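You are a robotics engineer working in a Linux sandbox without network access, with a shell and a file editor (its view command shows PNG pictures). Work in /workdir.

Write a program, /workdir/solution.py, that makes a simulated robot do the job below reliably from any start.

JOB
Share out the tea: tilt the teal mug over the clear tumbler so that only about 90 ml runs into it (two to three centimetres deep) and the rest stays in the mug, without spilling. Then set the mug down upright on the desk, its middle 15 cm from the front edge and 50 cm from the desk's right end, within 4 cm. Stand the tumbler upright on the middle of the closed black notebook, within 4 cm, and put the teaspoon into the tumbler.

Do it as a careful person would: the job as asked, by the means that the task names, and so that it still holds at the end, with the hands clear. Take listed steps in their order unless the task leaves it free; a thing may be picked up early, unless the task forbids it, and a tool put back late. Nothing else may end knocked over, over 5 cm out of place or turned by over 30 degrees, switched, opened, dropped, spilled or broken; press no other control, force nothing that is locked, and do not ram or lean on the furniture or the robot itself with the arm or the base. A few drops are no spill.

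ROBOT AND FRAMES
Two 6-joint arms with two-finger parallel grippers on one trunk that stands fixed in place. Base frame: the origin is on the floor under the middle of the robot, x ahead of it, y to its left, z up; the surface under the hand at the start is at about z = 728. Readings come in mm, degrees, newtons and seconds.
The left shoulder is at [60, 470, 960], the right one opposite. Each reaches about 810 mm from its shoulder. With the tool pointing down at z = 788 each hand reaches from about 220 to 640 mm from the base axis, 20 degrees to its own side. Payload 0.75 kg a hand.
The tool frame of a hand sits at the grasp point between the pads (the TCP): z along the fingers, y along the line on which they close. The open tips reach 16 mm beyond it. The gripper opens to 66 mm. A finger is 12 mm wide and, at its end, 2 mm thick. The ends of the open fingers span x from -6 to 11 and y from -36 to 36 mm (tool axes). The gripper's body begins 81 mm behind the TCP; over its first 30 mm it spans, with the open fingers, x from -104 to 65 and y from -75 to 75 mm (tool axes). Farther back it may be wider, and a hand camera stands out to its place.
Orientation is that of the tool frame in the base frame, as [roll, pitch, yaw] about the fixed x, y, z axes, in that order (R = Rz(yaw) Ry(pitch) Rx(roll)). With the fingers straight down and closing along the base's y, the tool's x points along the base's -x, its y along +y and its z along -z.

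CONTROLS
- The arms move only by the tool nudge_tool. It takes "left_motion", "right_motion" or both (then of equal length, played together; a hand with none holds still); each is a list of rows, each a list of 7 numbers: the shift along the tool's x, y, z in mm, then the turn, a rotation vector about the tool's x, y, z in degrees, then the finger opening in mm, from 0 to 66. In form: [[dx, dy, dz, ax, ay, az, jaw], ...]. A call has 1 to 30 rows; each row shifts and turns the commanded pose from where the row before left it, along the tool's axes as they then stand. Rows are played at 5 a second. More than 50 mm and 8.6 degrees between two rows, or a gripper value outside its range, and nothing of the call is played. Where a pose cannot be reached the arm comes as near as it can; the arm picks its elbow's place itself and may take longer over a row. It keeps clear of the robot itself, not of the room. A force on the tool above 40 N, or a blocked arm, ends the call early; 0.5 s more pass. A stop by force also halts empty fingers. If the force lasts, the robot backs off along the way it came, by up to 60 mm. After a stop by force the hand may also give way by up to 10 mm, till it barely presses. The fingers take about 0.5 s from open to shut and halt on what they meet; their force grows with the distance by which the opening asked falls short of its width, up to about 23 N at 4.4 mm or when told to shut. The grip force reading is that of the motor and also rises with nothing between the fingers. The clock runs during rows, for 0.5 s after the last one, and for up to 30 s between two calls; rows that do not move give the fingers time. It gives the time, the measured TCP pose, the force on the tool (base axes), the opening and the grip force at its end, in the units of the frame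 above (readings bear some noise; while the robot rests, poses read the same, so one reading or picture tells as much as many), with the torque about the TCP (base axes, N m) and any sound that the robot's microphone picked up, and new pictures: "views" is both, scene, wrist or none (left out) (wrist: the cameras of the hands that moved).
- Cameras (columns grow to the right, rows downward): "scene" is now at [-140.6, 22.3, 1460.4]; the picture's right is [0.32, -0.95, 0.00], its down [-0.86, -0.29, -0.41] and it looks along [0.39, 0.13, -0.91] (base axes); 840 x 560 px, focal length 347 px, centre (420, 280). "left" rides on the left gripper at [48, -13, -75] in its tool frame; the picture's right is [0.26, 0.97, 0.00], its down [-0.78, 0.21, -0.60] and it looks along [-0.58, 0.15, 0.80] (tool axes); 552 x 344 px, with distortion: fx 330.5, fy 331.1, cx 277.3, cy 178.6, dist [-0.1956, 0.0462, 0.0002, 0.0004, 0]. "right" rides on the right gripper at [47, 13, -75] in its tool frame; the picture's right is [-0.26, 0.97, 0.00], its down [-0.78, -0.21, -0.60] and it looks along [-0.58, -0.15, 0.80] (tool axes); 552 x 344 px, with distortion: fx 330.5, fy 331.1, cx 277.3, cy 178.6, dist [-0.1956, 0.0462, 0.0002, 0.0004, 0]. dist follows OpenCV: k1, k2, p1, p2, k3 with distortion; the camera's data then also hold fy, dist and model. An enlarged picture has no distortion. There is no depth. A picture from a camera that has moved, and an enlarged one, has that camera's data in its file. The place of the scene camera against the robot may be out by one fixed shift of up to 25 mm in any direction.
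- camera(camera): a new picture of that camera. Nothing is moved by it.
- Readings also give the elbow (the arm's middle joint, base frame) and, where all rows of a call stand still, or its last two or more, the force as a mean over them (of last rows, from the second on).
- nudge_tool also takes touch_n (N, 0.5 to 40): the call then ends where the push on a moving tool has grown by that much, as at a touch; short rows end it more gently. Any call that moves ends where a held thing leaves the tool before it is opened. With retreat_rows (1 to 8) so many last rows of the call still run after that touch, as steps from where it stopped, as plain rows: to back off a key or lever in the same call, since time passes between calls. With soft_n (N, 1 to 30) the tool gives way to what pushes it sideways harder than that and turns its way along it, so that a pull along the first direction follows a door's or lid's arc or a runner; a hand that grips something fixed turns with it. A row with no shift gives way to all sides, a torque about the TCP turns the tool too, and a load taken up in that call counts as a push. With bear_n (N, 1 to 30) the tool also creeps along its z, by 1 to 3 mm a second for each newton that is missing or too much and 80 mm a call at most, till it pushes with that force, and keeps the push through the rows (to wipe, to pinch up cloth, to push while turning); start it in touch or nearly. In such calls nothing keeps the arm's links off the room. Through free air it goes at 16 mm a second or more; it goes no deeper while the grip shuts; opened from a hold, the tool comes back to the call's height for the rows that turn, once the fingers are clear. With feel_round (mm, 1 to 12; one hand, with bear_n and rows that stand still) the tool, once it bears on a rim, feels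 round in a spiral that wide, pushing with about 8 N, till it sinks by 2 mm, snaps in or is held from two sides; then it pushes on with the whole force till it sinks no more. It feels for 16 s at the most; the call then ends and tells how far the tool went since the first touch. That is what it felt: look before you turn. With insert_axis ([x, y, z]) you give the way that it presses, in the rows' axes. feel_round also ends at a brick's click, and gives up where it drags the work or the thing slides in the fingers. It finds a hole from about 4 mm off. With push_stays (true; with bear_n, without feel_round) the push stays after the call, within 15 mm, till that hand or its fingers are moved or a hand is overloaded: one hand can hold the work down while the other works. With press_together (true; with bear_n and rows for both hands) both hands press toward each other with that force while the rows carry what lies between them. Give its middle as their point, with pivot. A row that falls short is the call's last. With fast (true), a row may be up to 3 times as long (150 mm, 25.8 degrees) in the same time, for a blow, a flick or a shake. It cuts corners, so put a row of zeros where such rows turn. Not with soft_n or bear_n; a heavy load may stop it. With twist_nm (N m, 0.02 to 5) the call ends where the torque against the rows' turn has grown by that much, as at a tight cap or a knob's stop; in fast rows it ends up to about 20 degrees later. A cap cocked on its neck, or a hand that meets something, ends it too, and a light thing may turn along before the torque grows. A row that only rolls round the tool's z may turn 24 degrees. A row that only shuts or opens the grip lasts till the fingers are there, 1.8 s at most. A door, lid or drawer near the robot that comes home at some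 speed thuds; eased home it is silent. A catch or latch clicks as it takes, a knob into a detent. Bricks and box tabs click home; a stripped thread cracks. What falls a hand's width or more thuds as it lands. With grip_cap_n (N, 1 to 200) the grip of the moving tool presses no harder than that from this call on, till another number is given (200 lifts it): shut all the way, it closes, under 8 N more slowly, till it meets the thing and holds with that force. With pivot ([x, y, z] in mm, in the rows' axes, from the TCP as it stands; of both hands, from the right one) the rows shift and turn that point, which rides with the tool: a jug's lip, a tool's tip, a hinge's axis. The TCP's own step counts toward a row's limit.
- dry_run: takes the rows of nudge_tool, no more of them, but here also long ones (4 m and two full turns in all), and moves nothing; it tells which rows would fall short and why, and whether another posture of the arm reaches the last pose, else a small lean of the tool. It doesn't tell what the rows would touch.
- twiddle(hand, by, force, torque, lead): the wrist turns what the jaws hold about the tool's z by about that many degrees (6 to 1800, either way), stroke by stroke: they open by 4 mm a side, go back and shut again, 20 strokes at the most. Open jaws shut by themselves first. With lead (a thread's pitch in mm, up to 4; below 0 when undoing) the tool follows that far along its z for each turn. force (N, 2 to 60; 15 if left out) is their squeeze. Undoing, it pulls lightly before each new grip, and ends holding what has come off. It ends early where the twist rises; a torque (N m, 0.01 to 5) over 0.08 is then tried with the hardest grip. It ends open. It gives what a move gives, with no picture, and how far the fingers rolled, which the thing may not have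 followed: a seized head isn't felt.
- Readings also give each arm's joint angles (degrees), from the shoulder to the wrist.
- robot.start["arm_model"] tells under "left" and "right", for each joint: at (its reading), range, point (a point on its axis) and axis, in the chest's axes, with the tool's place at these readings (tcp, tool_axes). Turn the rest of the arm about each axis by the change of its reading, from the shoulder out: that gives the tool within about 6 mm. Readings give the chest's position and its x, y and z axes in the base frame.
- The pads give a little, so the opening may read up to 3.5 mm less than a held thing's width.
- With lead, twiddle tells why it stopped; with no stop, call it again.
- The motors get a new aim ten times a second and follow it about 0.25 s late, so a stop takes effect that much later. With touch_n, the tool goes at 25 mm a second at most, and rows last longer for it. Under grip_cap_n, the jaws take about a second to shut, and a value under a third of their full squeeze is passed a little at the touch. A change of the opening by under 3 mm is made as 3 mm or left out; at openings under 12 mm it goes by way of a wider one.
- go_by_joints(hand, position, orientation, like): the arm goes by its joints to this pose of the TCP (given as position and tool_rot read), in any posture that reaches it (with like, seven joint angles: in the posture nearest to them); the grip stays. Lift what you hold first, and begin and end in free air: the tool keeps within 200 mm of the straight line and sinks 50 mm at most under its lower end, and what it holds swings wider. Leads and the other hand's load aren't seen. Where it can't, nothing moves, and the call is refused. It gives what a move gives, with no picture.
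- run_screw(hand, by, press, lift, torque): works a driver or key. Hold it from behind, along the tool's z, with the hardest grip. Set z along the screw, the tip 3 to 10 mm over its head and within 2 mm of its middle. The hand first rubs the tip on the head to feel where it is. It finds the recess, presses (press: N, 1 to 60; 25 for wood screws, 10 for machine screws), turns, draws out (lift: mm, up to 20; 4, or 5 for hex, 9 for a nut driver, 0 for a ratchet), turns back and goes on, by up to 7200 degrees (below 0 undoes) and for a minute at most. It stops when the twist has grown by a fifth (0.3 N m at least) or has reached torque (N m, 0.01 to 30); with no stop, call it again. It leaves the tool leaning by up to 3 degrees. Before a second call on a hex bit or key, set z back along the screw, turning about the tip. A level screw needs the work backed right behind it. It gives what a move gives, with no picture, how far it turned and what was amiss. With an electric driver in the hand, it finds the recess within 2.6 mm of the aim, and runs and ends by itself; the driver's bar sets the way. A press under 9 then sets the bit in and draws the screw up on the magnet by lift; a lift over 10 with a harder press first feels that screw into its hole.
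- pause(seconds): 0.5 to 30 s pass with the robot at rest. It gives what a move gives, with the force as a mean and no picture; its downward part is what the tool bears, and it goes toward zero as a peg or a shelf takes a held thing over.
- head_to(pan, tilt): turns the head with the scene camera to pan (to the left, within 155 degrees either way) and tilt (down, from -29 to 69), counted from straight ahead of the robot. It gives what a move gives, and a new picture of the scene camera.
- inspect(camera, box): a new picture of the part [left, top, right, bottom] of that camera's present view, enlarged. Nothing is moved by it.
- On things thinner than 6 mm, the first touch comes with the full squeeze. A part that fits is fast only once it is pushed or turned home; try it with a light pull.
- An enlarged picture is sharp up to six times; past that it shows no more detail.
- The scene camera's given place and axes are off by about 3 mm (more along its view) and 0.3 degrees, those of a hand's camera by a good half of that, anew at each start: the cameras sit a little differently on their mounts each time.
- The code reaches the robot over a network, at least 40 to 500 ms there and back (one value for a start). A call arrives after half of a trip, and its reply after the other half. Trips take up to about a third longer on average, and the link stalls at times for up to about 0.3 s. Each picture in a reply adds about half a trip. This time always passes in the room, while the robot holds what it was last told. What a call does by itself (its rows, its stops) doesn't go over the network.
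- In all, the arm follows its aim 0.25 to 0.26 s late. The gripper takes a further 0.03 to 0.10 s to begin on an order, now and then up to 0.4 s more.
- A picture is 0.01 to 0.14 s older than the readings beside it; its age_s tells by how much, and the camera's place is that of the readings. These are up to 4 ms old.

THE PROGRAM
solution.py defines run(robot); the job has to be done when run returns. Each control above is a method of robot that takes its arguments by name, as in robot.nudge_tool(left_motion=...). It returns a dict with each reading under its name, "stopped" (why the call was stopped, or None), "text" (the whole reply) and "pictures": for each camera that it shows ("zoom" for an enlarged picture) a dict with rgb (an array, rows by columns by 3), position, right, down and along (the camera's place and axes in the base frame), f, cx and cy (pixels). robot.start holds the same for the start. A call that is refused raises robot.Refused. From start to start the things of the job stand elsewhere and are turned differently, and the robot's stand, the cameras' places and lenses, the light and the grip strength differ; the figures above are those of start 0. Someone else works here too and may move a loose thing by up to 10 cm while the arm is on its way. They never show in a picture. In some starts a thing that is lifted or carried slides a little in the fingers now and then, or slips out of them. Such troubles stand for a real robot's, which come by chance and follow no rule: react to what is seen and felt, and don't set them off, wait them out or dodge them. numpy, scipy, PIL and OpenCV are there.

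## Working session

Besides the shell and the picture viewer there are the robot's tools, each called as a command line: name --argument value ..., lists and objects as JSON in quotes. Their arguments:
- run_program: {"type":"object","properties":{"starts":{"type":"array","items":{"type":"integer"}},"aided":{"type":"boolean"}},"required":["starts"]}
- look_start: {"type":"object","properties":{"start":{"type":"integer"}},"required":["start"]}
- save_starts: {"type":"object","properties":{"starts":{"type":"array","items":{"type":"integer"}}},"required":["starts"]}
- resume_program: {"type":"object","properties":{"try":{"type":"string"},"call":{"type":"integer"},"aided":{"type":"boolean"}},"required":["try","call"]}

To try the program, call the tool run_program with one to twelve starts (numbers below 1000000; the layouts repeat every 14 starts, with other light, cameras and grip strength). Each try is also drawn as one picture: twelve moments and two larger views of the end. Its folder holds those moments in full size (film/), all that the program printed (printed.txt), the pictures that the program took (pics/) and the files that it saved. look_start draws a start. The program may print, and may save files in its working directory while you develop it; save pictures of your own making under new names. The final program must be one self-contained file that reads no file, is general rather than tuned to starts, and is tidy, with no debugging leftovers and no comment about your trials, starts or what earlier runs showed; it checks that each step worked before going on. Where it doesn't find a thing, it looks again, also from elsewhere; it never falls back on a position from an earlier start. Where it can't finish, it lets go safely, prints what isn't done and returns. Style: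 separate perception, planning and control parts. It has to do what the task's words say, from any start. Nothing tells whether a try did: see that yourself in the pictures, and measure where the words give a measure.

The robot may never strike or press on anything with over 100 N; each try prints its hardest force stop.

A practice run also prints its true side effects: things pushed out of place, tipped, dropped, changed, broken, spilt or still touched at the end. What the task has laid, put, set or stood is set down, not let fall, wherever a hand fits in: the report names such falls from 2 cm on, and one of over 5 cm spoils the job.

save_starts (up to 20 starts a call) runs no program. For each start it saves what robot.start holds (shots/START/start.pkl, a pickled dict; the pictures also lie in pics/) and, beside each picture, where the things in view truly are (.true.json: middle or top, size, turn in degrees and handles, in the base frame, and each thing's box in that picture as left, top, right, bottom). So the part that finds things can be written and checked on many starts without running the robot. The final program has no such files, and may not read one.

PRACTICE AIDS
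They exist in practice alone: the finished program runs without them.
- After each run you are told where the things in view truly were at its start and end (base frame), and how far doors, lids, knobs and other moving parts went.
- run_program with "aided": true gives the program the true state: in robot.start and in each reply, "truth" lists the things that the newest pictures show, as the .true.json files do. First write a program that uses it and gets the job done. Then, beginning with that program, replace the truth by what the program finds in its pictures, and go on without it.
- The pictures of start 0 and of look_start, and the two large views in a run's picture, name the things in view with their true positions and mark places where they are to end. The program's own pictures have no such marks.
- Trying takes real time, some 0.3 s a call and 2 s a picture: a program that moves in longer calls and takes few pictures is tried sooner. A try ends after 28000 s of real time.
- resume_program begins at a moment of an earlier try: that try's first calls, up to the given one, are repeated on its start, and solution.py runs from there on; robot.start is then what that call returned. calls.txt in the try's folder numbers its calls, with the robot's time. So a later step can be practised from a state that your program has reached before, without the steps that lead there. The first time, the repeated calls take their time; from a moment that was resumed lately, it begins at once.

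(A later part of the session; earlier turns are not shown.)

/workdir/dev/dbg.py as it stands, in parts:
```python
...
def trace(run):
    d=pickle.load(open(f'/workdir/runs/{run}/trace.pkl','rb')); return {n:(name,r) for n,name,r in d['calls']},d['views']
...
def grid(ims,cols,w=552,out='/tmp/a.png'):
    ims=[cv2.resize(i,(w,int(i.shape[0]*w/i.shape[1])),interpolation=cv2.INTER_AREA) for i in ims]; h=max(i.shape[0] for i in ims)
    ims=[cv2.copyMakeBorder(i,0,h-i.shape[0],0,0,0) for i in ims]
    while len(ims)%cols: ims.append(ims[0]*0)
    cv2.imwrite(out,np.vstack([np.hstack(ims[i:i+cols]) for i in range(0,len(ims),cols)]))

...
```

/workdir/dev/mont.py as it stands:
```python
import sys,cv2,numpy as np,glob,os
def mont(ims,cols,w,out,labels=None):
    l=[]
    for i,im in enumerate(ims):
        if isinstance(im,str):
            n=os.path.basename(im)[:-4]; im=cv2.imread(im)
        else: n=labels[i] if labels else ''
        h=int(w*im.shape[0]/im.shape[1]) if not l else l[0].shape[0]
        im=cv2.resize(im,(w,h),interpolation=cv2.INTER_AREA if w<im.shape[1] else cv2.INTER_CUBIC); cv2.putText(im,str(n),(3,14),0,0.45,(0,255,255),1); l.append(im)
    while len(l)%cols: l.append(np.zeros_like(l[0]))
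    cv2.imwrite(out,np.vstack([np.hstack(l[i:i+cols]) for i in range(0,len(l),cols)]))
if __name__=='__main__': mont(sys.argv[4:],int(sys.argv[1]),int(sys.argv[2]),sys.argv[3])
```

```bash
cd /workdir/runs/016_start9; cut -c1-230 log.txt | head -120
```

```text
recover [0] 
  [1] l n=25 at [ 291.1  521.1 1047.6] err [-1.5  1.7 -1.5] w=66.0 t=6
  [2] r n=9 at [ 291.7 -421.2 1049.9] err [-0.9 -0.6  0.8] w=66.0 t=8
  [3] camera_shift: [16.   7.1  8.3] q=0.86 pic=3
  [3] camera_shift: [16.   7.1  8.3] q=0.86 pic=3
locate_goal [3] mug[297.0, -211.0, 775.0]/41.0/0 tum[433.0, -158.0, 774.0]/177.0/0 not[483.0, 35.0, 734.0]/38.0/0 tea[639.0, 270.0, 735.0]/128.0/0
  [5] find_mug: rim[ 284.4 -219.9  824. ] tilt 0.0@0 h39 q=0.89 pic=5
  [7] camera_shift: [14.5  2.4  8.3] q=0.86 pic=7
  [7] find_edge: [  19.6 -673.2  728. ] out -134.5 q=0.00 pic=7
  [8] camera_shift: [16.1  7.1  8.3] q=0.86 pic=8
  [9] r n=18 at [ 316.1 -333.3 1003.6] err [-0.1 -0.1 -2.8] w=66.0 t=19
  [10] r n=18 at [ 300.1 -235.5  953.2] err [ 0.  -0.2  0.2] w=66.0 t=24
  [12] find_mug: rim[ 284.6 -219.8  824. ] tilt 0.0@0 h39 q=0.89 pic=12
  [12] find_rim: rim[ 281.9 -219.3  829.4] tilt 4.1@13 h39 q=1.00 pic=11
  [12] find_edge: [ 185.4 -123.8  728. ] out -225.5 q=0.00 pic=11
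  goal [ 272.6 -230.6  728. ]
recover [12] mug[297.0, -211.0, 775.0]/41.0/0 tum[433.0, -158.0, 774.0]/177.0/0 not[483.0, 35.0, 734.0]/38.0/0 tea[639.0, 270.0, 735.0]/128.0/0
  [13] r n=19 at [ 284.9 -349.2 1104.9] err [-2.2 -0.8  2.1] w=66.0 t=29
  [14] r n=19 at [ 293.6 -420.7 1047.1] err [ 1.  -0.1 -2. ] w=66.0 t=34
share_tea [14] mug[297.0, -211.0, 775.0]/41.0/0 tum[433.0, -158.0, 774.0]/177.0/0 not[483.0, 35.0, 734.0]/38.0/0 tea[639.0, 270.0, 735.0]/128.0/0
  [16] find_mug: rim[ 284.5 -219.8  824. ] tilt 0.0@0 h39 q=0.89 pic=16
  [17] find_tumbler: rim[ 434.3 -155.6  818.7] tilt 0.0@0 hNone q=0.88 pic=17
  [18] find_tumbler: rim[ 434.1 -155.6  818.7] tilt 0.0@0 hNone q=0.88 pic=18
  [19] tea_in_mug: 122.9 q=1.00 pic=19
  choose mug 36 right face 109 lean 15
take_vessel [19] mug[297.0, -211.0, 775.0]/41.0/0 tum[433.0, -158.0, 774.0]/177.0/0 not[483.0, 35.0, 734.0]/38.0/0 tea[639.0, 270.0, 735.0]/128.0/0
  [20] r n=19 at [ 270.9 -185.2  877.9] err [-1.7  0.2 -1.1] w=40.0 t=42
  [21] find_rim: rim[ 277.6 -225.3  827.8] tilt 1.3@-93 h39 q=1.00 pic=21
  [22] r n=6 at [ 266.3 -190.5  851.3] err [0.6 0.4 1.5] w=40.0 t=44
  [23] find_rim: rim[ 279.  -226.3  827.8] tilt 0.9@-87 h39 q=1.00 pic=23
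  [24] r n=6 at [ 267.2 -192.2  819.5] err [ 0.  -0.3 -0.3] w=40.0 t=46
  [25] find_rim: rim[ 280.  -226.5  828.4] tilt 0.6@-43 h39 q=1.00 pic=25
  [26] r n=3 at [ 269.1 -194.   807.3] err [ 1.  -1.9 -1.1] w=40.0 t=47
  [27] r n=3 at [ 268.6 -193.8  807.1] err [-0.9 -0.2  0.4] w=6.8 t=49
STOPPED stopped in row 10 (right hand): the held thing left the tool; the commanded pose is now the measured one | 51.8
  [28] r n=14 at [ 268.8 -194.3  902.2] err [  0.2  -0.5 -25.6] w=0.0 t=52
MISHAP in take_vessel the right arm was stopped in row 10 (right hand): the held thing left the tool
MISHAP in share_tea the right arm was stopped in row 10 (right hand): the held thing left the tool
recover [28] mug[265.0, -189.0, 775.0]/30.0/0 tum[433.0, -158.0, 774.0]/177.0/0 not[483.0, 35.0, 734.0]/38.0/0 tea[639.0, 270.0, 735.0]/128.0/0
  [29] r n=3 at [ 267.  -193.2  902.5] err [-2.   0.9  0.6] w=32.0 t=53
  [30] r n=18 at [ 291.3 -421.6 1049.7] err [-1.3 -1.   0.6] w=32.0 t=57
share_tea [30] mug[265.0, -189.0, 775.0]/30.0/0 tum[433.0, -158.0, 774.0]/177.0/0 not[483.0, 35.0, 734.0]/38.0/0 tea[639.0, 270.0, 735.0]/128.0/0
  [32] find_mug: rim[ 251.  -195.2  824. ] tilt 0.0@0 h30 q=0.91 pic=32
  [33] find_tumbler: rim[ 434.1 -155.5  818.7] tilt 0.0@0 hNone q=0.88 pic=33
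  [34] tea_in_mug: 119.5 q=1.00 pic=34
  choose mug 36 right face 100 lean 15
take_vessel [34] mug[265.0, -189.0, 775.0]/30.0/0 tum[433.0, -158.0, 774.0]/177.0/0 not[483.0, 35.0, 734.0]/38.0/0 tea[639.0, 270.0, 735.0]/128.0/0
  [35] r n=20 at [ 243.  -156.9  879.5] err [-1.6  2.4  0.5] w=40.0 t=65
  [36] find_rim: rim[ 243.2 -200.1  828.6] tilt 0.9@-83 h30 q=1.00 pic=36
  [37] r n=6 at [ 237.3 -164.3  852.3] err [ 0.5 -0.1  1.7] w=40.0 t=67
  [38] find_rim: rim[ 244.7 -201.2  828.6] tilt 0.4@-63 h30 q=1.00 pic=38
  [39] r n=6 at [ 238.4 -166.2  821. ] err [ 0.  -0.9  0.4] w=40.0 t=69
  [40] find_rim: rim[ 245.9 -201.1  829.2] tilt 0.9@-26 h30 q=1.00 pic=40
  [41] r n=3 at [ 239.9 -165.8  809.7] err [ 0.3 -0.6  0.5] w=40.0 t=71
  [42] r n=3 at [ 239.4 -166.1  808.3] err [-0.5 -0.9 -1.2] w=6.4 t=73
STOPPED stopped in row 10 (right hand): the held thing left the tool; the commanded pose is now the measured one | 75.5
  [43] r n=14 at [ 239.4 -166.9  903.6] err [  0.   -0.8 -25.4] w=0.0 t=76
MISHAP in take_vessel the right arm was stopped in row 10 (right hand): the held thing left the tool
MISHAP in share_tea the right arm was stopped in row 10 (right hand): the held thing left the tool
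recover [43] mug[243.0, -154.0, 775.0]/13.0/0 tum[433.0, -158.0, 774.0]/177.0/0 not[483.0, 35.0, 734.0]/38.0/0 tea[639.0, 270.0, 735.0]/128.0/0
  [44] r n=3 at [ 238.8 -166.6  903.9] err [-0.4 -0.1  0.9] w=32.0 t=77
  [45] r n=19 at [ 292.3 -420.9 1049. ] err [-0.3 -0.3 -0.1] w=32.0 t=81
share_tea [45] mug[243.0, -154.0, 775.0]/13.0/0 tum[433.0, -158.0, 774.0]/177.0/0 not[483.0, 35.0, 734.0]/38.0/0 tea[639.0, 270.0, 735.0]/128.0/0
  [51] r n=18 at [ 181.9 -296.1 1014.4] err [ 0.6 -0.8  1.4] w=32.0 t=86
  [53] r n=18 at [ 291.1 -419.9 1047.6] err [-1.5  0.7 -1.5] w=32.0 t=91
  [54] r n=16 at [ 308.2 -250.2 1013.6] err [-0.3  0.5  0.6] w=32.0 t=94
  [56] r n=16 at [ 292.5 -419.9 1049. ] err [-0.1  0.7 -0.1] w=32.0 t=98
  [57] l n=13 at [ 321.   326.  1012.1] err [-1.7 -2.  -0.9] w=66.0 t=102
  [59] l n=13 at [ 291.7  519.6 1049. ] err [-0.9  0.2 -0.1] w=66.0 t=105
  [60] r n=15 at [ 179.2 -496.6 1013.8] err [-1.4 -1.5  0.8] w=32.0 t=109
  [62] r n=15 at [ 292.4 -417.8 1047.4] err [-0.2  2.8 -1.7] w=32.0 t=112
  [63] find_mug: None q=0.11 pic=63
MISHAP in share_tea the mug is not to be found
recover [63] mug[243.0, -154.0, 775.0]/13.0/0 tum[433.0, -158.0, 774.0]/177.0/0 not[483.0, 35.0, 734.0]/38.0/0 tea[639.0, 270.0, 735.0]/128.0/0
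share_tea [63] mug[243.0, -154.0, 775.0]/13.0/0 tum[433.0, -158.0, 774.0]/177.0/0 not[483.0, 35.0, 734.0]/38.0/0 tea[639.0, 270.0, 735.0]/128.0/0
  [69] r n=18 at [ 180.6 -294.5 1014.5] err [-0.7  0.8  1.5] w=32.0 t=118
  [71] r n=18 at [ 291.5 -421.1 1048.1] err [-1.1 -0.5 -1. ] w=32.0 t=122
  [72] r n=16 at [ 309.6 -250.  1014.4] err [1.1 0.7 1.4] w=32.0 t=126
  [74] r n=16 at [ 291.7 -420.4 1048.3] err [-0.9  0.2 -0.8] w=32.0 t=130
  [75] l n=13 at [ 322.6  327.3 1012.9] err [-0.1 -0.7 -0.1] w=66.0 t=133
  [77] l n=13 at [ 292.7  519.5 1049.3] err [0.1 0.1 0.2] w=66.0 t=137
  [78] r n=15 at [ 178.  -496.8 1012.5] err [-2.6 -1.7 -0.5] w=32.0 t=140
  [80] r n=15 at [ 292.3 -416.8 1046.6] err [-0.3  3.8 -2.5] w=32.0 t=144
  [81] find_mug: None q=0.12 pic=81
MISHAP in share_tea the mug is not to be found
recover [81] mug[243.0, -154.0, 775.0]/13.0/0 tum[433.0, -158.0, 774.0]/177.0/0 not[483.0, 35.0, 734.0]/38.0/0 tea[639.0, 270.0, 735.0]/128.0/0
share_tea [81] mug[243.0, -154.0, 775.0]/13.0/0 tum[433.0, -158.0, 774.0]/177.0/0 not[483.0, 35.0, 734.0]/38.0/0 tea[639.0, 270.0, 735.0]/128.0/0
  [87] r n=18 at [ 180.  -294.2 1014.1] err [-1.3  1.1  1.1] w=32.0 t=150
  [89] r n=18 at [ 292.1 -421.8 1048.5] err [-0.5 -1.2 -0.6] w=32.0 t=154
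  [90] r n=16 at [ 308.8 -249.1 1013.8] err [0.3 1.6 0.8] w=32.0 t=158
  [92] r n=16 at [ 289.9 -420.9 1048.6] err [-2.7 -0.3 -0.5] w=32.0 t=162
  [93] l n=12 at [ 322.8  328.7 1012.8] err [ 0.1  0.7 -0.2] w=66.0 t=165
  [95] l n=13 at [ 292.4  518.2 1048.4] err [-0.2 -1.2 -0.7] w=66.0 t=168
  [96] r n=15 at [ 179.6 -498.3 1014.6] err [-1.  -3.2  1.6] w=32.0 t=172
  [98] r n=15 at [ 291.7 -414.8 1047.4] err [-0.9  5.8 -1.7] w=32.0 t=176
  [99] find_mug: None q=0.14 pic=99
MISHAP in share_tea the mug is not to be found
recover [99] mug[243.0, -154.0, 775.0]/13.0/0 tum[433.0, -158.0, 774.0]/177.0/0 not[483.0, 35.0, 734.0]/38.0/0 tea[639.0, 270.0, 735.0]/128.0/0
share_tea [99] mug[243.0, -154.0, 775.0]/13.0/0 tum[433.0, -158.0, 774.0]/177.0/0 not[483.0, 35.0, 734.0]/38.0/0 tea[639.0, 270.0, 735.0]/128.0/0
  [105] r n=18 at [ 182.4 -295.6 1015.3] err [ 1.1 -0.3  2.3] w=32.0 t=181
  [107] r n=18 at [ 292.6 -419.8 1047. ] err [ 0.   0.8 -2.1] w=32.0 t=186
  [108] r n=16 at [ 308.1 -247.8 1016.2] err [-0.4  2.9  3.2] w=32.0 t=189
  [110] r n=16 at [ 291.4 -422.3 1047.4] err [-1.2 -1.7 -1.7] w=32.0 t=193
  [111] l n=12 at [ 321.3  328.5 1013.5] err [-1.4  0.5  0.5] w=66.0 t=196
  [113] l n=12 at [ 293.   520.4 1047.8] err [ 0.4  1.  -1.3] w=66.0 t=200
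  [114] r n=15 at [ 179.8 -497.2 1013. ] err [-0.8 -2.1  0. ] w=32.0 t=203
  [116] r n=15 at [ 292.7 -417.8 1047.9] err [ 0.1  2.8 -1.2] w=32.0 t=207
  [117] find_mug: None q=0.13 pic=117
MISHAP in share_tea the mug is not to be found
recover [117] mug[243.0, -154.0, 775.0]/13.0/0 tum[433.0, -158.0, 774.0]/177.0/0 not[483.0, 35.0, 734.0]/38.0/0 tea[639.0, 270.0, 735.0]/128.0/0
share_tea [117] mug[243.0, -154.0, 775.0]/13.0/0 tum[433.0, -158.0, 774.0]/177.0/0 not[483.0, 35.0, 734.0]/38.0/0 tea[639.0, 270.0, 735.0]/128.0/0
  [123] r n=18 at [ 180.4 -294.3 1014. ] err [-0.9  1.   1. ] w=32.0 t=212
  [125] r n=18 at [ 291.1 -422.3 1047.9] err [-1.5 -1.7 -1.2] w=32.0 t=217
  [126] r n=16 at [ 306.3 -248.4 1014.5] err [-2.2  2.3  1.5] w=32.0 t=221
  [128] r n=16 at [ 292. -420. 1050.] err [-0.6  0.6  0.9] w=32.0 t=225
  [129] l n=12 at [ 321.2  327.3 1014.1] err [-1.5 -0.7  1.1] w=66.0 t=228
  [131] l n=12 at [ 292.3  520.9 1049.1] err [-0.3  1.5  0. ] w=66.0 t=231
  [132] r n=15 at [ 179.3 -498.3 1012.6] err [-1.3 -3.2 -0.4] w=32.0 t=234
  [134] r n=15 at [ 291.9 -416.8 1048.8] err [-0.7  3.8 -0.3] w=32.0 t=238
  [135] find_mug: None q=0.13 pic=135
```

View /workdir/runs/016_start9/film.png

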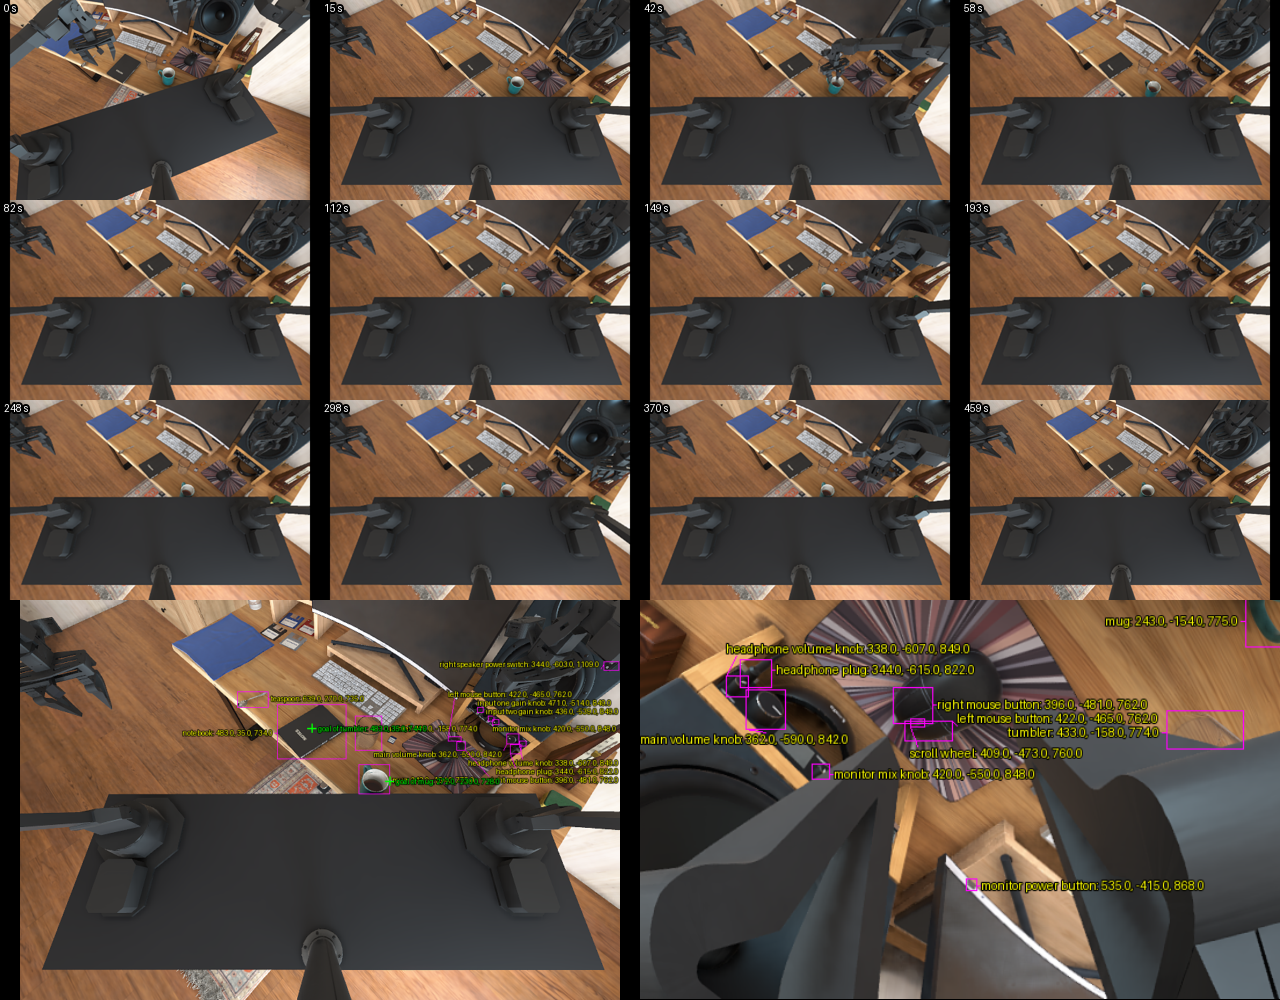

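```bash
cd /workdir/runs; ls; cut -c1-200 016_start3/log.txt | sed -n 18,150p | sed 's/ tum\[.*//'
```

```text
002_start9
004_start0
005_start0
006_start0
007_start0
008_start0
009_start3
009_start4
009_start5
009_start7
009_start8
009_start9
010_start0
011_start0
012_start0
012_start3
012_start5
013_start0
014_start0
014_start1
014_start2
014_start3
015_start0
015_start1
015_start2
015_start3
016_start2
016_start3
016_start4
016_start9
  [13] r n=25 at [ 394.1 -318.8 1029.2] err [-0.5 -2.5  0.3] w=66.0 t=37
  [14] r n=25 at [ 289.9 -422.1 1050.3] err [-2.7 -1.5  1.2] w=66.0 t=43
share_tea [14] mug[407.0, -176.0, 775.0]/176.0/0
  [16] find_mug: rim[ 424.2 -178.5  824. ] tilt 0.0@0 h177 q=0.88 pic=16
  [17] find_tumbler: rim[444.4 -39.4 818.7] tilt 0.0@0 hNone q=0.93 pic=17
  [18] find_tumbler: rim[444.7 -39.3 818.7] tilt 0.0@0 hNone q=0.87 pic=18
  [19] tea_in_mug: 149.0 q=1.00 pic=19
  choose mug 30 right face 87 lean -15
take_vessel [19] mug[407.0, -176.0, 775.0]/176.0/0
  [20] r n=19 at [ 422.7 -136.6  875.6] err [-3.4  5.6 -3.4] w=40.0 t=52
  [21] find_rim: rim[ 420.1 -170.7  823.7] tilt 1.7@-119 h177 q=0.59 pic=21
  [22] r n=6 at [ 421.1 -135.3  845.8] err [-0.9 -1.   0.1] w=40.0 t=54
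  [23] find_rim: rim[ 419.3 -171.7  824.9] tilt 1.5@-115 h177 q=0.73 pic=23
  [24] r n=6 at [ 420.3 -134.2  816.9] err [-0.9  1.1  0. ] w=40.0 t=57
  [25] find_rim: rim[ 418.8 -172.8  824.7] tilt 1.8@-109 h177 q=0.73 pic=25
  [26] r n=3 at [ 420.7 -137.   805.3] err [ 0.  -0.6  0.6] w=40.0 t=59
  [27] r n=3 at [ 421.  -137.4  804.8] err [-0.  -0.8  0.1] w=5.1 t=60
  [28] r n=14 at [ 419.6 -139.7  915.6] err [-1.4 -2.3 -9.9] w=5.1 t=64
  [29] r n=3 at [ 420.5 -136.3  926.2] err [-0.5  1.1  0.7] w=5.1 t=65
  [30] find_held_rim: rim[ 414.4 -172.6  948.5] tilt 2.3@177 hNone q=0.64 pic=30
  grip [ 36.7  -0.  -22.5] [  1.1 -12.7 -55.9] drift [-5.4  5.8  0.7]
pour [30] mug[405.0, -176.0, 897.0]/173.0/2
  [31] r n=15 at [418.1  32.9 955.9] err [ 0.4 -1.9  4.3] w=4.9 t=70
  [32] find_held_rim: None q=0.56 pic=32
  grip [ 36.7  -0.  -22.5] [  1.1 -12.7 -55.9] drift [-5.4  5.8  0.7]
  [33] find_tumbler: rim[444.3 -39.2 818.7] tilt 0.0@0 hNone q=0.62 pic=33
  [34] find_held_mug: None q=0.35 pic=34
  sighted grip [ 36.7  -0.  -22.5] [  1.1 -12.7 -55.9] drift [-5.4  5.8  0.7]
MISHAP in pour the mug is not to be seen in the hand
MISHAP in share_tea the mug is not to be seen in the hand
recover [34] mug[412.0, 10.0, 909.0]/-158.0/31
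put_back [34] mug[412.0, 10.0, 909.0]/-158.0/31
  [35] r n=5 at [419.5  31.7 977.1] err [ 1.4 -1.2 -8.8] w=4.9 t=74
stand_mug [35] mug[413.0, 8.0, 930.0]/-157.0/31
  [36] r n=15 at [ 425.1 -138.4  926.8] err [-2.2  2.3  4.6] w=4.9 t=78
  [37] find_held_rim: rim[ 431.7 -174.5  948.2] tilt 0.8@-128 hNone q=0.69 pic=37
  grip [ 36.5   0.  -21.8] [  1.2 -12.4 -55.9] drift [-5.4  5.8  0.7]
  [38] r n=9 at [ 422.9 -133.5  853.2] err [0.9 1.6 5.3] w=4.9 t=82
  [39] find_held_rim: rim[ 429.7 -170.6  871.6] tilt 2.7@-7 hNone q=0.75 pic=39
  grip [ 37.5   0.  -18.9] [  1.  -15.5 -55.1] drift [-5.4  5.8  0.7]
  [40] find_held_mug: None q=0.44 pic=40
  sighted grip [ 37.5   0.  -18.9] [  1.  -15.5 -55.1] drift [-5.4  5.8  0.7]
stand [40] mug[417.0, -178.0, 824.0]/-169.0/2
  [41] r n=6 at [ 421.4 -135.3  821.2] err [-0.4 -1.1  0.4] w=4.9 t=86
  [42] r n=2 at [ 421.5 -135.   818.8] err [-0.1  0.4  1.2] w=4.9 t=87
  [43] r n=2 at [ 421.1 -135.4  816.2] err [-0.5 -0.   1.6] w=4.9 t=88
  [44] r n=2 at [ 421.1 -135.2  813.5] err [-0.5  0.2  1.9] w=4.9 t=89
  [45] r n=2 at [ 421.3 -135.   810.2] err [-0.3  0.4  1.6] w=4.9 t=90
  [46] r n=2 at [ 421.2 -134.9  807.6] err [-0.4  0.5  2. ] w=4.9 t=91
  [47] r n=2 at [ 421.2 -135.1  805.5] err [-0.4  0.3  2.9] w=4.9 t=93
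  [48] r n=2 at [ 421.2 -134.9  805.4] err [-0.4  0.5  5.8] w=4.8 t=94
  [49] r n=2 at [ 421.6 -134.   806.2] err [0.2 0.1 1.5] w=4.8 t=95
  [50] r n=3 at [ 423.4 -133.6  807.4] err [2.  0.5 2.7] w=39.8 t=97
  [51] r n=9 at [ 423.2 -134.9  882.3] err [-0.2 -1.3 -0.1] w=39.8 t=99
  [52] r n=5 at [ 423.3 -135.3  919. ] err [ 0.1 -0.4  1. ] w=39.8 t=101
  [53] r n=18 at [ 290.  -422.4 1053.2] err [-2.6 -1.8  4.1] w=39.8 t=105
share_tea [53] mug[420.0, -180.0, 775.0]/-167.0/0
  [55] find_mug: rim[ 436.4 -177.2  824. ] tilt 0.0@0 h-165 q=0.86 pic=55
  [56] find_tumbler: rim[444.8 -39.3 818.7] tilt 0.0@0 hNone q=0.84 pic=56
  [57] tea_in_mug: 148.7 q=1.00 pic=57
  choose mug 32 right face 105 lean -15
take_vessel [57] mug[420.0, -180.0, 775.0]/-167.0/0
  [58] r n=19 at [ 423.3 -139.2  874.5] err [-3.7  2.8 -4.5] w=39.8 t=114
  [59] find_rim: rim[ 433.4 -170.4  824.8] tilt 1.1@-128 h-165 q=0.73 pic=59
  [60] r n=6 at [ 422.5 -134.1  846.2] err [-1.5  1.1 -0.6] w=39.8 t=117
  [61] find_rim: rim[ 432.7 -171.3  825. ] tilt 1.6@-121 h-165 q=0.79 pic=61
  [62] r n=6 at [ 423.8 -137.9  817.6] err [ 0.5 -1.7  0.6] w=39.8 t=120
  [63] find_rim: rim[ 430.7 -172.8  827.5] tilt 0.4@69 h-165 q=0.81 pic=63
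  [64] r n=3 at [ 419.9 -136.6  807.9] err [-1.4  1.1  0.4] w=39.8 t=122
  [65] r n=3 at [ 419.2 -137.3  807.4] err [-1.3 -0.7 -0.1] w=5.3 t=123
STOPPED stopped in row 9 (right hand): the held thing left the tool; the commanded pose is now the measured one | 126.4
  [66] r n=14 at [ 418.  -135.7  894.7] err [ -1.2   1.6 -33.4] w=0.0 t=126
MISHAP in take_vessel the right arm was stopped in row 9 (right hand): the held thing left the tool
MISHAP in share_tea the right arm was stopped in row 9 (right hand): the held thing left the tool
recover [66] mug[406.0, -134.0, 775.0]/-175.0/0
  [67] r n=3 at [ 417.6 -135.3  895.1] err [-0.4  0.   1. ] w=32.0 t=128
  [68] r n=4 at [ 418.7 -134.8  917.7] err [ 1.1  0.5 -0.3] w=32.0 t=129
  [69] r n=18 at [ 290.5 -422.9 1050.6] err [-2.1 -2.3  1.5] w=32.0 t=134
share_tea [69] mug[406.0, -134.0, 775.0]/-175.0/0
  [71] find_mug: rim[ 423.8 -134.6  824. ] tilt 0.0@0 h-174 q=0.93 pic=71
  [72] find_tumbler: rim[444.6 -39.4 818.7] tilt 0.0@0 hNone q=0.92 pic=72
  [73] tea_in_mug: 149.6 q=1.00 pic=73
  choose mug 30 right face -84 lean -15
take_vessel [73] mug[406.0, -134.0, 775.0]/-175.0/0
  [74] r n=25 at [ 393.4 -304.2 1001.5] err [-0.5  5.9 -2.7] w=40.0 t=144
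  [75] r n=25 at [ 428.4 -170.5  879.3] err [0.8 0.3 0.3] w=40.0 t=150
  [76] find_rim: rim[ 426.9 -128.5  823.9] tilt 0.4@-104 h-174 q=0.87 pic=76
  [77] r n=7 at [ 427.3 -166.1  845.2] err [-3.4 -1.4 -0.7] w=40.0 t=153
  [78] r n=2 at [ 433.1 -164.8  846.8] err [ 2.4 -0.1  0.9] w=40.0 t=154
  [79] find_rim: rim[ 425.7 -128.6  824.3] tilt 0.7@-135 h-174 q=0.81 pic=79
  [80] r n=6 at [ 428.  -165.3  816.7] err [-1.5 -0.5  0.4] w=40.0 t=156
  [81] find_rim: rim[ 425.3 -128.8  824.3] tilt 0.9@-149 h-174 q=0.84 pic=81
  [82] r n=3 at [ 428.  -165.2  804.1] err [-1.1 -0.2 -0.2] w=40.0 t=158
  [83] r n=3 at [ 427.8 -165.6  803. ] err [-0.5 -0.8 -0.6] w=4.9 t=160
  [84] r n=14 at [ 427.  -166.7  915.7] err [-0.8 -1.1 -8. ] w=4.9 t=163
  [85] find_held_rim: rim[ 426.9 -131.4  939. ] tilt 0.6@-87 hNone q=0.69 pic=85
  grip [ 35.5   0.  -22.9] [  3.4 -15.7 -55. ] drift [1.5 5.8 0.3]
pour [85] mug[406.0, -136.0, 888.0]/-176.0/1
  [86] r n=24 at [393.1 -74.  933.3] err [ 1.6 -1.4  6.8] w=4.9 t=170
  [87] r n=24 at [416.5  32.7 938.7] err [ -1.3  -1.5 -11.8] w=4.6 t=176
  [88] find_held_rim: rim[430.6  -7.3 941.9] tilt 30.8@-72 hNone q=0.72 pic=88
  grip [ 34.8   0.  -24.4] [  5.3 -13.9 -55.3] drift [1.5 5.8 0.3]
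  [89] find_tumbler: rim[444.4 -39.7 818.7] tilt 0.0@0 hNone q=0.64 pic=89
  [90] find_held_mug: rim[434.4  -9.2 936. ] tilt 29.3@-68 hNone q=0.53 pic=90
  sighted grip [ 37.3  -2.7 -23.4] [  6.8 -15.4 -54.8] drift [-5.1 -0.3  4.9]
  [91] r n=7 at [419.1  29.8 927. ] err [ 2.7 -1.   3.4] w=4.4 t=180
  [92] r n=2 at [416.9  30.7 926.2] err [ 0.5 -0.1  2.6] w=4.4 t=181
  [93] r n=2 at [415.   30.8 924.6] err [-1.4  0.   1. ] w=4.4 t=182
  [94] find_held_mug: rim[433.8  -7.7 908.4] tilt 45.7@-70 hNone q=0.54 pic=94
  sighted grip [ 36.2  -2.7 -23.6] [  6.1 -15.4 -54.9] drift [-7.  -2.   6.8]
  [95] r n=4 at [413.9  28.9 916.5] err [-0.8  0.6  7. ] w=4.4 t=184
  [96] r n=3 at [415.4  27.6 910.2] err [ 0.7 -0.7  0.7] w=4.4 t=186
  [97] find_held_mug: None q=0.45 pic=97
  sighted grip [ 36.2  -2.7 -23.6] [  6.1 -15.4 -54.9] drift [-7.  -2.   6.8]
MISHAP in pour the mug is not to be seen in the hand
MISHAP in share_tea the mug is not to be seen in the hand
recover [97] mug[437.0, 32.0, 864.0]/25.0/45
put_back [97] mug[437.0, 32.0, 864.0]/25.0/45
  [98] r n=5 at [413.8  26.7 930.9] err [ -1.6  -0.9 -11.7] w=4.4 t=188
stand_mug [98] mug[435.0, 30.0, 884.0]/25.0/44
  [99] r n=15 at [ 398.5 -106.3  927.6] err [-1.2  0.5  6.5] w=4.4 t=192
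  [100] find_held_rim: rim[ 417.3 -139.8  944.9] tilt 4.0@-94 hNone q=0.92 pic=100
  grip [ 37.4  -0.  -19.5] [  3.3 -13.6 -55.6] drift [-7.  -2.   6.8]
  [101] r n=9 at [ 390.3 -108.3  863.1] err [0.6 0.8 6.8] w=4.4 t=196
  [102] find_held_rim: rim[ 407.2 -138.8  887.3] tilt 1.4@170 hNone q=0.85 pic=102
  grip [ 35.3   0.  -23.6] [  4.5 -13.3 -55.6] drift [-7.  -2.   6.8]
  [103] find_held_mug: None q=0.41 pic=103
  sighted grip [ 35.3   0.  -23.6] [  4.5 -13.3 -55.6] drift [-7.  -2.   6.8]
stand [103] mug[428.0, -132.0, 833.0]/36.0/2
  [104] r n=8 at [ 391.3 -110.6  821.4] err [ 0.5  0.3 -0.8] w=4.2 t=200
  [105] r n=2 at [ 391.1 -111.   819. ] err [-0.2 -0.4  1. ] w=4.2 t=201
  [106] r n=2 at [ 390.4 -111.6  815.3] err [-0.9 -1.   0.3] w=4.2 t=202
  [107] r n=2 at [ 390.1 -111.9  812.7] err [-1.2 -1.3  0.7] w=4.2 t=203
```

```bash
cd /workdir/dev; cat > t11.py <<'E'
from dbg import *
import glob,os
for d in sorted(glob.glob('/workdir/runs/*/trace.pkl')):
    run=d.split('/')[-2]
    C,_=trace(run); out=[]
    prev={}
    for n,(name,r) in C.items():
        if name!='nudge_tool': continue
        for s in('left','right'):
            w=r[s+'_width']
            if w<14 and prev.get(s,66)>14: out.append(f"[{n}]{s[0]} w={w} g={r[s+'_grasp_force']}")
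            prev[s]=w
        if r['stopped'] and 'left the' in r['stopped']: out.append(f"SLIP[{n}]")
    print(run,' '.join(out))
E
python t11.py
```

```text
013_start0 [26]r w=5.2 g=22.6 [65]r w=4.2 g=23.5
014_start0 [26]r w=5.2 g=22.8
014_start1 [27]r w=4.6 g=33.0 [65]r w=3.2 g=33.4
014_start2 [27]r w=5.1 g=32.5 [74]l w=4.4 g=32.9
014_start3 [26]r w=4.9 g=26.0 SLIP[27]
015_start0 [27]r w=5.2 g=23.3 [72]r w=5.5 g=23.2 [115]l w=7.5 g=23.9
015_start1 [28]r w=4.9 g=32.9 [72]r w=3.0 g=32.8 [116]l w=7.3 g=32.5
015_start2 [27]r w=5.1 g=32.9 [75]l w=5.1 g=33.1
015_start3 [27]r w=4.6 g=26.0 SLIP[28] [43]r w=5.3 g=26.8
016_start2 [27]r w=6.5 g=32.5 [75]l w=4.8 g=33.2 [128]l w=7.1 g=33.2
016_start3 [27]r w=5.1 g=25.7 [65]r w=5.3 g=26.3 SLIP[66] [83]r w=4.9 g=26.0 [128]r w=4.1 g=26.2 [182]l w=7.0 g=26.6 [225]l w=7.7 g=26.0 SLIP[226] [248]l w=7.1 g=26.0
016_start4 [27]r w=7.0 g=32.9 [74]l w=12.3 g=32.9 [105]l w=3.8 g=32.9 [143]l w=7.0 g=33.3
016_start9 [27]r w=6.8 g=32.9 SLIP[28] [42]r w=6.4 g=33.0 SLIP[43]
```

```bash
cd /workdir/dev; cat > t12.py <<'E'
from dbg import *
C,V=trace('016_start3'); C2,V2=trace('015_start3')
def im(C,n): return list(C[n][1]['pictures'].values())[0]['rgb'][:,:,::-1].copy()
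grid([im(C,21),im(C,34),im(C,97),im(C2,21),im(C,32),im(C,40)],3,520)
E
python t12.py && echo ok; grep -n "find_rim\|held_mug" ../runs/015_start3/log.txt | cut -c1-150 | head -12
```

```text
ok
14:  [12] find_rim: rim[ 426.6 -169.8  823.7] tilt 1.5@-44 h177 q=0.74 pic=11
28:  [21] find_rim: rim[ 421.2 -171.3  823.5] tilt 1.4@-146 h177 q=0.76 pic=21
30:  [23] find_rim: rim[ 420.9 -171.9  823.9] tilt 1.8@-133 h177 q=0.79 pic=23
32:  [25] find_rim: rim[ 420.  -172.5  824.9] tilt 1.2@-136 h177 q=0.79 pic=25
59:  [37] find_rim: rim[ 441.9 -133.9  826.5] tilt 1.8@-86 h171 q=1.00 pic=37
61:  [39] find_rim: rim[ 441.1 -134.8  826.5] tilt 1.6@-88 h171 q=0.96 pic=39
63:  [41] find_rim: rim[ 440.6 -135.3  826.7] tilt 1.3@-91 h171 q=0.94 pic=41
```

View /tmp/a.png

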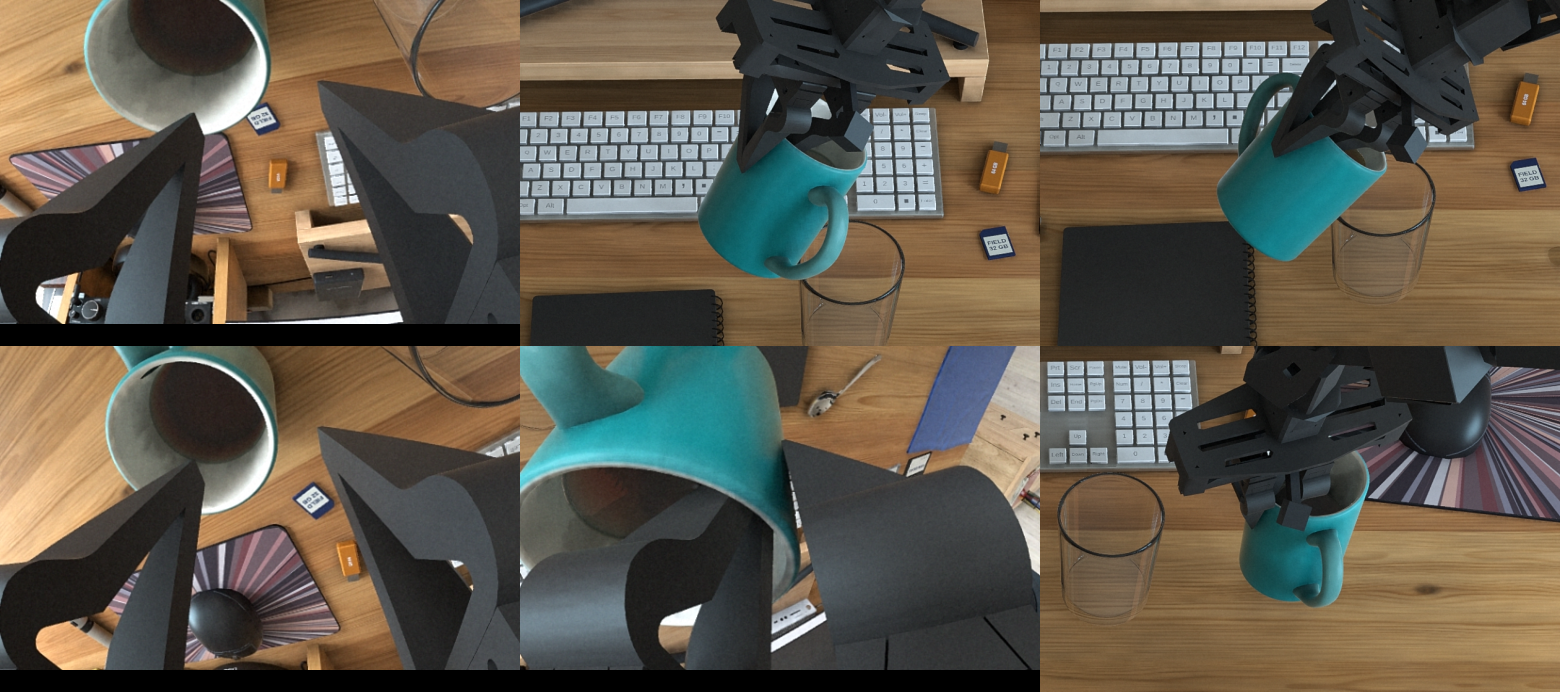

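```bash
cd /workdir/runs; f(){ grep -v " n=2 " | cut -c1-190 | sed 's/ not\[.*tea\[/ tea[/'; }; sed -n '/^\(share_tea\|recover\) \[12[0-9]\]/,$p' 016_start3/log.txt | head -0; awk '/^move_tumbler/{p=1} p' 016_start3/log.txt | f | tail -75
```

```text
  [173] l n=22 at [460.8  -8.3 874.2] err [-0.9 -0.4  0.5] w=40.0 t=319
  [174] find_rim: rim[443.3 -39.4 822.2] tilt 5.8@84 hNone q=0.74 pic=174
  [175] l n=6 at [460.8  -9.2 845.8] err [-0.7 -1.3  1.6] w=40.0 t=322
  [176] find_rim: rim[442.8 -39.1 822.6] tilt 5.4@96 hNone q=0.75 pic=176
  [177] l n=6 at [461.9  -6.5 814.5] err [ 0.9  1.1 -0.1] w=40.0 t=325
  [178] find_rim: rim[442.8 -39.6 822. ] tilt 5.4@85 hNone q=0.91 pic=178
  [179] l n=3 at [459.   -5.8 799. ] err [-2.   2.3 -3. ] w=40.0 t=327
  [182] l n=3 at [463.2  -7.3 802. ] err [-0.5 -0.1  1.1] w=7.0 t=331
  [183] l n=8 at [461.1  -4.9 852.4] err [ -2.1   2.4 -12.6] w=7.0 t=333
  [184] l n=3 at [463.3  -8.1 868.2] err [ 0.1 -0.8  3.2] w=7.0 t=334
  [185] find_held_rim: rim[445.1 -37.4 892.1] tilt 4.2@30 hNone q=0.85 pic=185
  grip [ 36.    0.  -21.6] [  4.7 -26.4 -50.6] drift [-0.6 -0.2  3.3]
  [186] l n=16 at [382.4 165.1 866.7] err [-1.6 -0.7  6.6] w=6.0 t=339
  [187] find_held_rim: rim[372.2 130.  881.3] tilt 11.8@159 hNone q=0.88 pic=187
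  grip [ 36.9  -0.  -13.7] [  3.6 -16.5 -54.8] drift [-0.6 -0.2  3.3]
  [188] find_notebook: [374.2 131.4 741. ] yaw 3 q=0.66 m=0.76 pic=188
stand [188] mug[416.0, -281.0, 775.0]/-8.0/0 tum[382.0, 136.0, 836.0]/28.0/10 tea[452.0, 296.0, 735.0]/-56.0/0
  [189] l n=6 at [381.9 164.8 838.9] err [-1.7 -1.7  2.6] w=6.0 t=342
  [200] l n=3 at [385.7 165.5 817.6] err [0.7 0.3 1.1] w=40.1 t=356
  [201] l n=9 at [385.6 165.4 895.4] err [-0.1 -0.1  2.8] w=40.1 t=359
recover [201] mug[416.0, -281.0, 775.0]/-8.0/0 tum[379.0, 137.0, 787.0]/26.0/0 tea[452.0, 296.0, 735.0]/-56.0/0
  [202] l n=4 at [385.6 165.9 918.2] err [0.  0.5 0.2] w=40.1 t=360
  [203] l n=20 at [409.8 315.8 971.4] err [-2.   1.   0.4] w=40.1 t=365
  [204] l n=20 at [ 371.9  442.4 1015.2] err [-1.1  1.3  0.2] w=40.1 t=370
  [205] l n=20 at [ 290.8  520.5 1049.3] err [-1.8  1.1  0.2] w=40.1 t=374
  [207] find_mug: rim[ 397.  -278.6  824. ] tilt 0.0@0 h-9 q=0.89 pic=207
  [208] find_tumbler: rim[379.8 133.7 831.7] tilt 0.0@0 hNone q=0.61 pic=208
  [209] find_notebook: [374.6 131.  741. ] yaw 3 q=0.70 m=0.82 pic=209
put_spoon [209] mug[416.0, -281.0, 775.0]/-8.0/0 tum[379.0, 137.0, 787.0]/26.0/0 tea[452.0, 296.0, 735.0]/-56.0/0
  [210] find_spoon: [455.8 292.5 728. ] yaw 306 q=1.00 m=0.80 pic=210
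  choose teaspoon 12 left face -54 lean -10
take_spoon [211] mug[416.0, -281.0, 775.0]/-8.0/0 tum[379.0, 137.0, 787.0]/26.0/0 tea[452.0, 296.0, 735.0]/-56.0/0
  [212] l n=20 at [410.7 345.2 809.4] err [-1.4 -7.7 -1. ] w=66.0 t=391
  [213] find_spoon: [447.2 296.  728. ] yaw 303 q=0.95 m=0.90 pic=213
  [214] l n=8 at [425.7 326.5 775. ] err [-0.8 -1.1 -0.8] w=50.0 t=394
  [215] find_spoon: [447.5 296.  728. ] yaw 303 q=0.93 m=0.88 pic=215
  [216] l n=4 at [427.7 325.8 758.5] err [ 1.  -1.8  1.7] w=32.0 t=397
  [225] l n=3 at [427.1 328.  745.6] err [-0.7  1.4  0.9] w=7.7 t=408
STOPPED stopped in row 8 (left hand): the held thing left the tool; the commanded pose is now the measured one | 410.9
  [226] l n=13 at [425.9 331.9 821.4] err [ -1.2   3.9 -34.2] w=0.0 t=411
MISHAP in take_spoon the left arm was stopped in row 8 (left hand): the held thing left the tool
MISHAP in put_spoon the left arm was stopped in row 8 (left hand): the held thing left the tool
recover [226] mug[416.0, -281.0, 775.0]/-8.0/0 tum[379.0, 137.0, 787.0]/26.0/0 tea[440.0, 307.0, 735.0]/-55.0/18
  [227] l n=3 at [428.2 338.1 821. ] err [1.6 6.3 0.3] w=32.0 t=412
  [228] l n=11 at [425.7 340.5 916.5] err [-2.5  2.4 -1.5] w=32.0 t=415
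  [229] l n=20 at [ 291.9  520.4 1052.2] err [-0.7  1.   3.1] w=32.0 t=420
  [231] find_mug: rim[ 397.  -278.6  824. ] tilt 0.0@0 h-9 q=0.88 pic=231
  [232] find_tumbler: rim[379.7 133.8 831.7] tilt 0.0@0 hNone q=0.61 pic=232
  [233] find_notebook: [374.5 131.  741. ] yaw 3 q=0.70 m=0.81 pic=233
put_spoon [233] mug[416.0, -281.0, 775.0]/-8.0/0 tum[379.0, 137.0, 787.0]/26.0/0 tea[440.0, 307.0, 735.0]/-55.0/18
  [234] find_spoon: [439.9 302.4 728. ] yaw 305 q=0.90 m=0.81 pic=234
  choose teaspoon 12 left face -55 lean -10
take_spoon [235] mug[416.0, -281.0, 775.0]/-8.0/0 tum[379.0, 137.0, 787.0]/26.0/0 tea[440.0, 307.0, 735.0]/-55.0/18
  [236] l n=20 at [395.1 359.7 807. ] err [-2.2 -3.9 -3.4] w=66.0 t=439
  [237] find_spoon: [434.2 306.9 728. ] yaw 301 q=0.68 m=0.89 pic=237
  [238] l n=8 at [415.8 339.1 777.4] err [ 1.3 -0.   1.6] w=50.0 t=442
  [239] find_spoon: [434.8 307.  728. ] yaw 301 q=0.71 m=0.84 pic=239
  [240] l n=5 at [416.7 338.6 757.8] err [ 1.6 -0.7  1. ] w=32.0 t=445
  [248] l n=3 at [415.1 338.6 745.4] err [-0.7  0.4  0.9] w=7.1 t=455
  [249] l n=13 at [412.  341.2 853.6] err [-3.1  2.6 -1.8] w=7.1 t=458
  grip [-37.8   0.   17.8] [ 10.    0.  -56.4] drift [-5.1  4.6  0. ]
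  [250] l n=20 at [365.8 201.6 912.9] err [-0.4 -0.3 -1.4] w=7.1 t=463
  [251] l n=20 at [370.2 124.  959.8] err [ 0.8  0.6 -1.1] w=7.1 t=468
  grip [-37.8   0.   17.8] [ 10.    0.  -56.4] drift [-5.1  4.6  0. ]
  [252] find_held_spoon: [-2.  0.  0.] q=0.00 pic=252
  [252] find_tumbler: rim[379.5 133.7 831.7] tilt 0.0@0 hNone q=0.57 pic=252
  [253] l n=19 at [374.9 127.  865.4] err [-0.6 -0.5  1.4] w=7.1 t=473
  [254] l n=3 at [376.5 127.1 864.7] err [1.3 0.  0.1] w=32.1 t=474
  [255] l n=8 at [407.3 159.1 903.9] err [-1.3 -0.4 -1.3] w=32.1 t=477
recover [255] mug[416.0, -281.0, 775.0]/-8.0/0 tum[379.0, 137.0, 787.0]/26.0/0 tea[372.0, 126.0, 809.0]/59.0/55
  [256] l n=23 at [ 287.8  518.5 1052.6] err [-4.8 -0.9  3.5] w=32.1 t=482
  [258] find_mug: rim[ 397.  -278.6  824. ] tilt 0.0@0 h-9 q=0.88 pic=258
  [259] find_tumbler: rim[379.6 133.4 831.7] tilt 0.0@0 hNone q=0.61 pic=259
  [260] find_notebook: [374.6 131.  741. ] yaw 3 q=0.74 m=0.78 pic=260
  [261] spoon_shows_in: True q=0.00 pic=261
```

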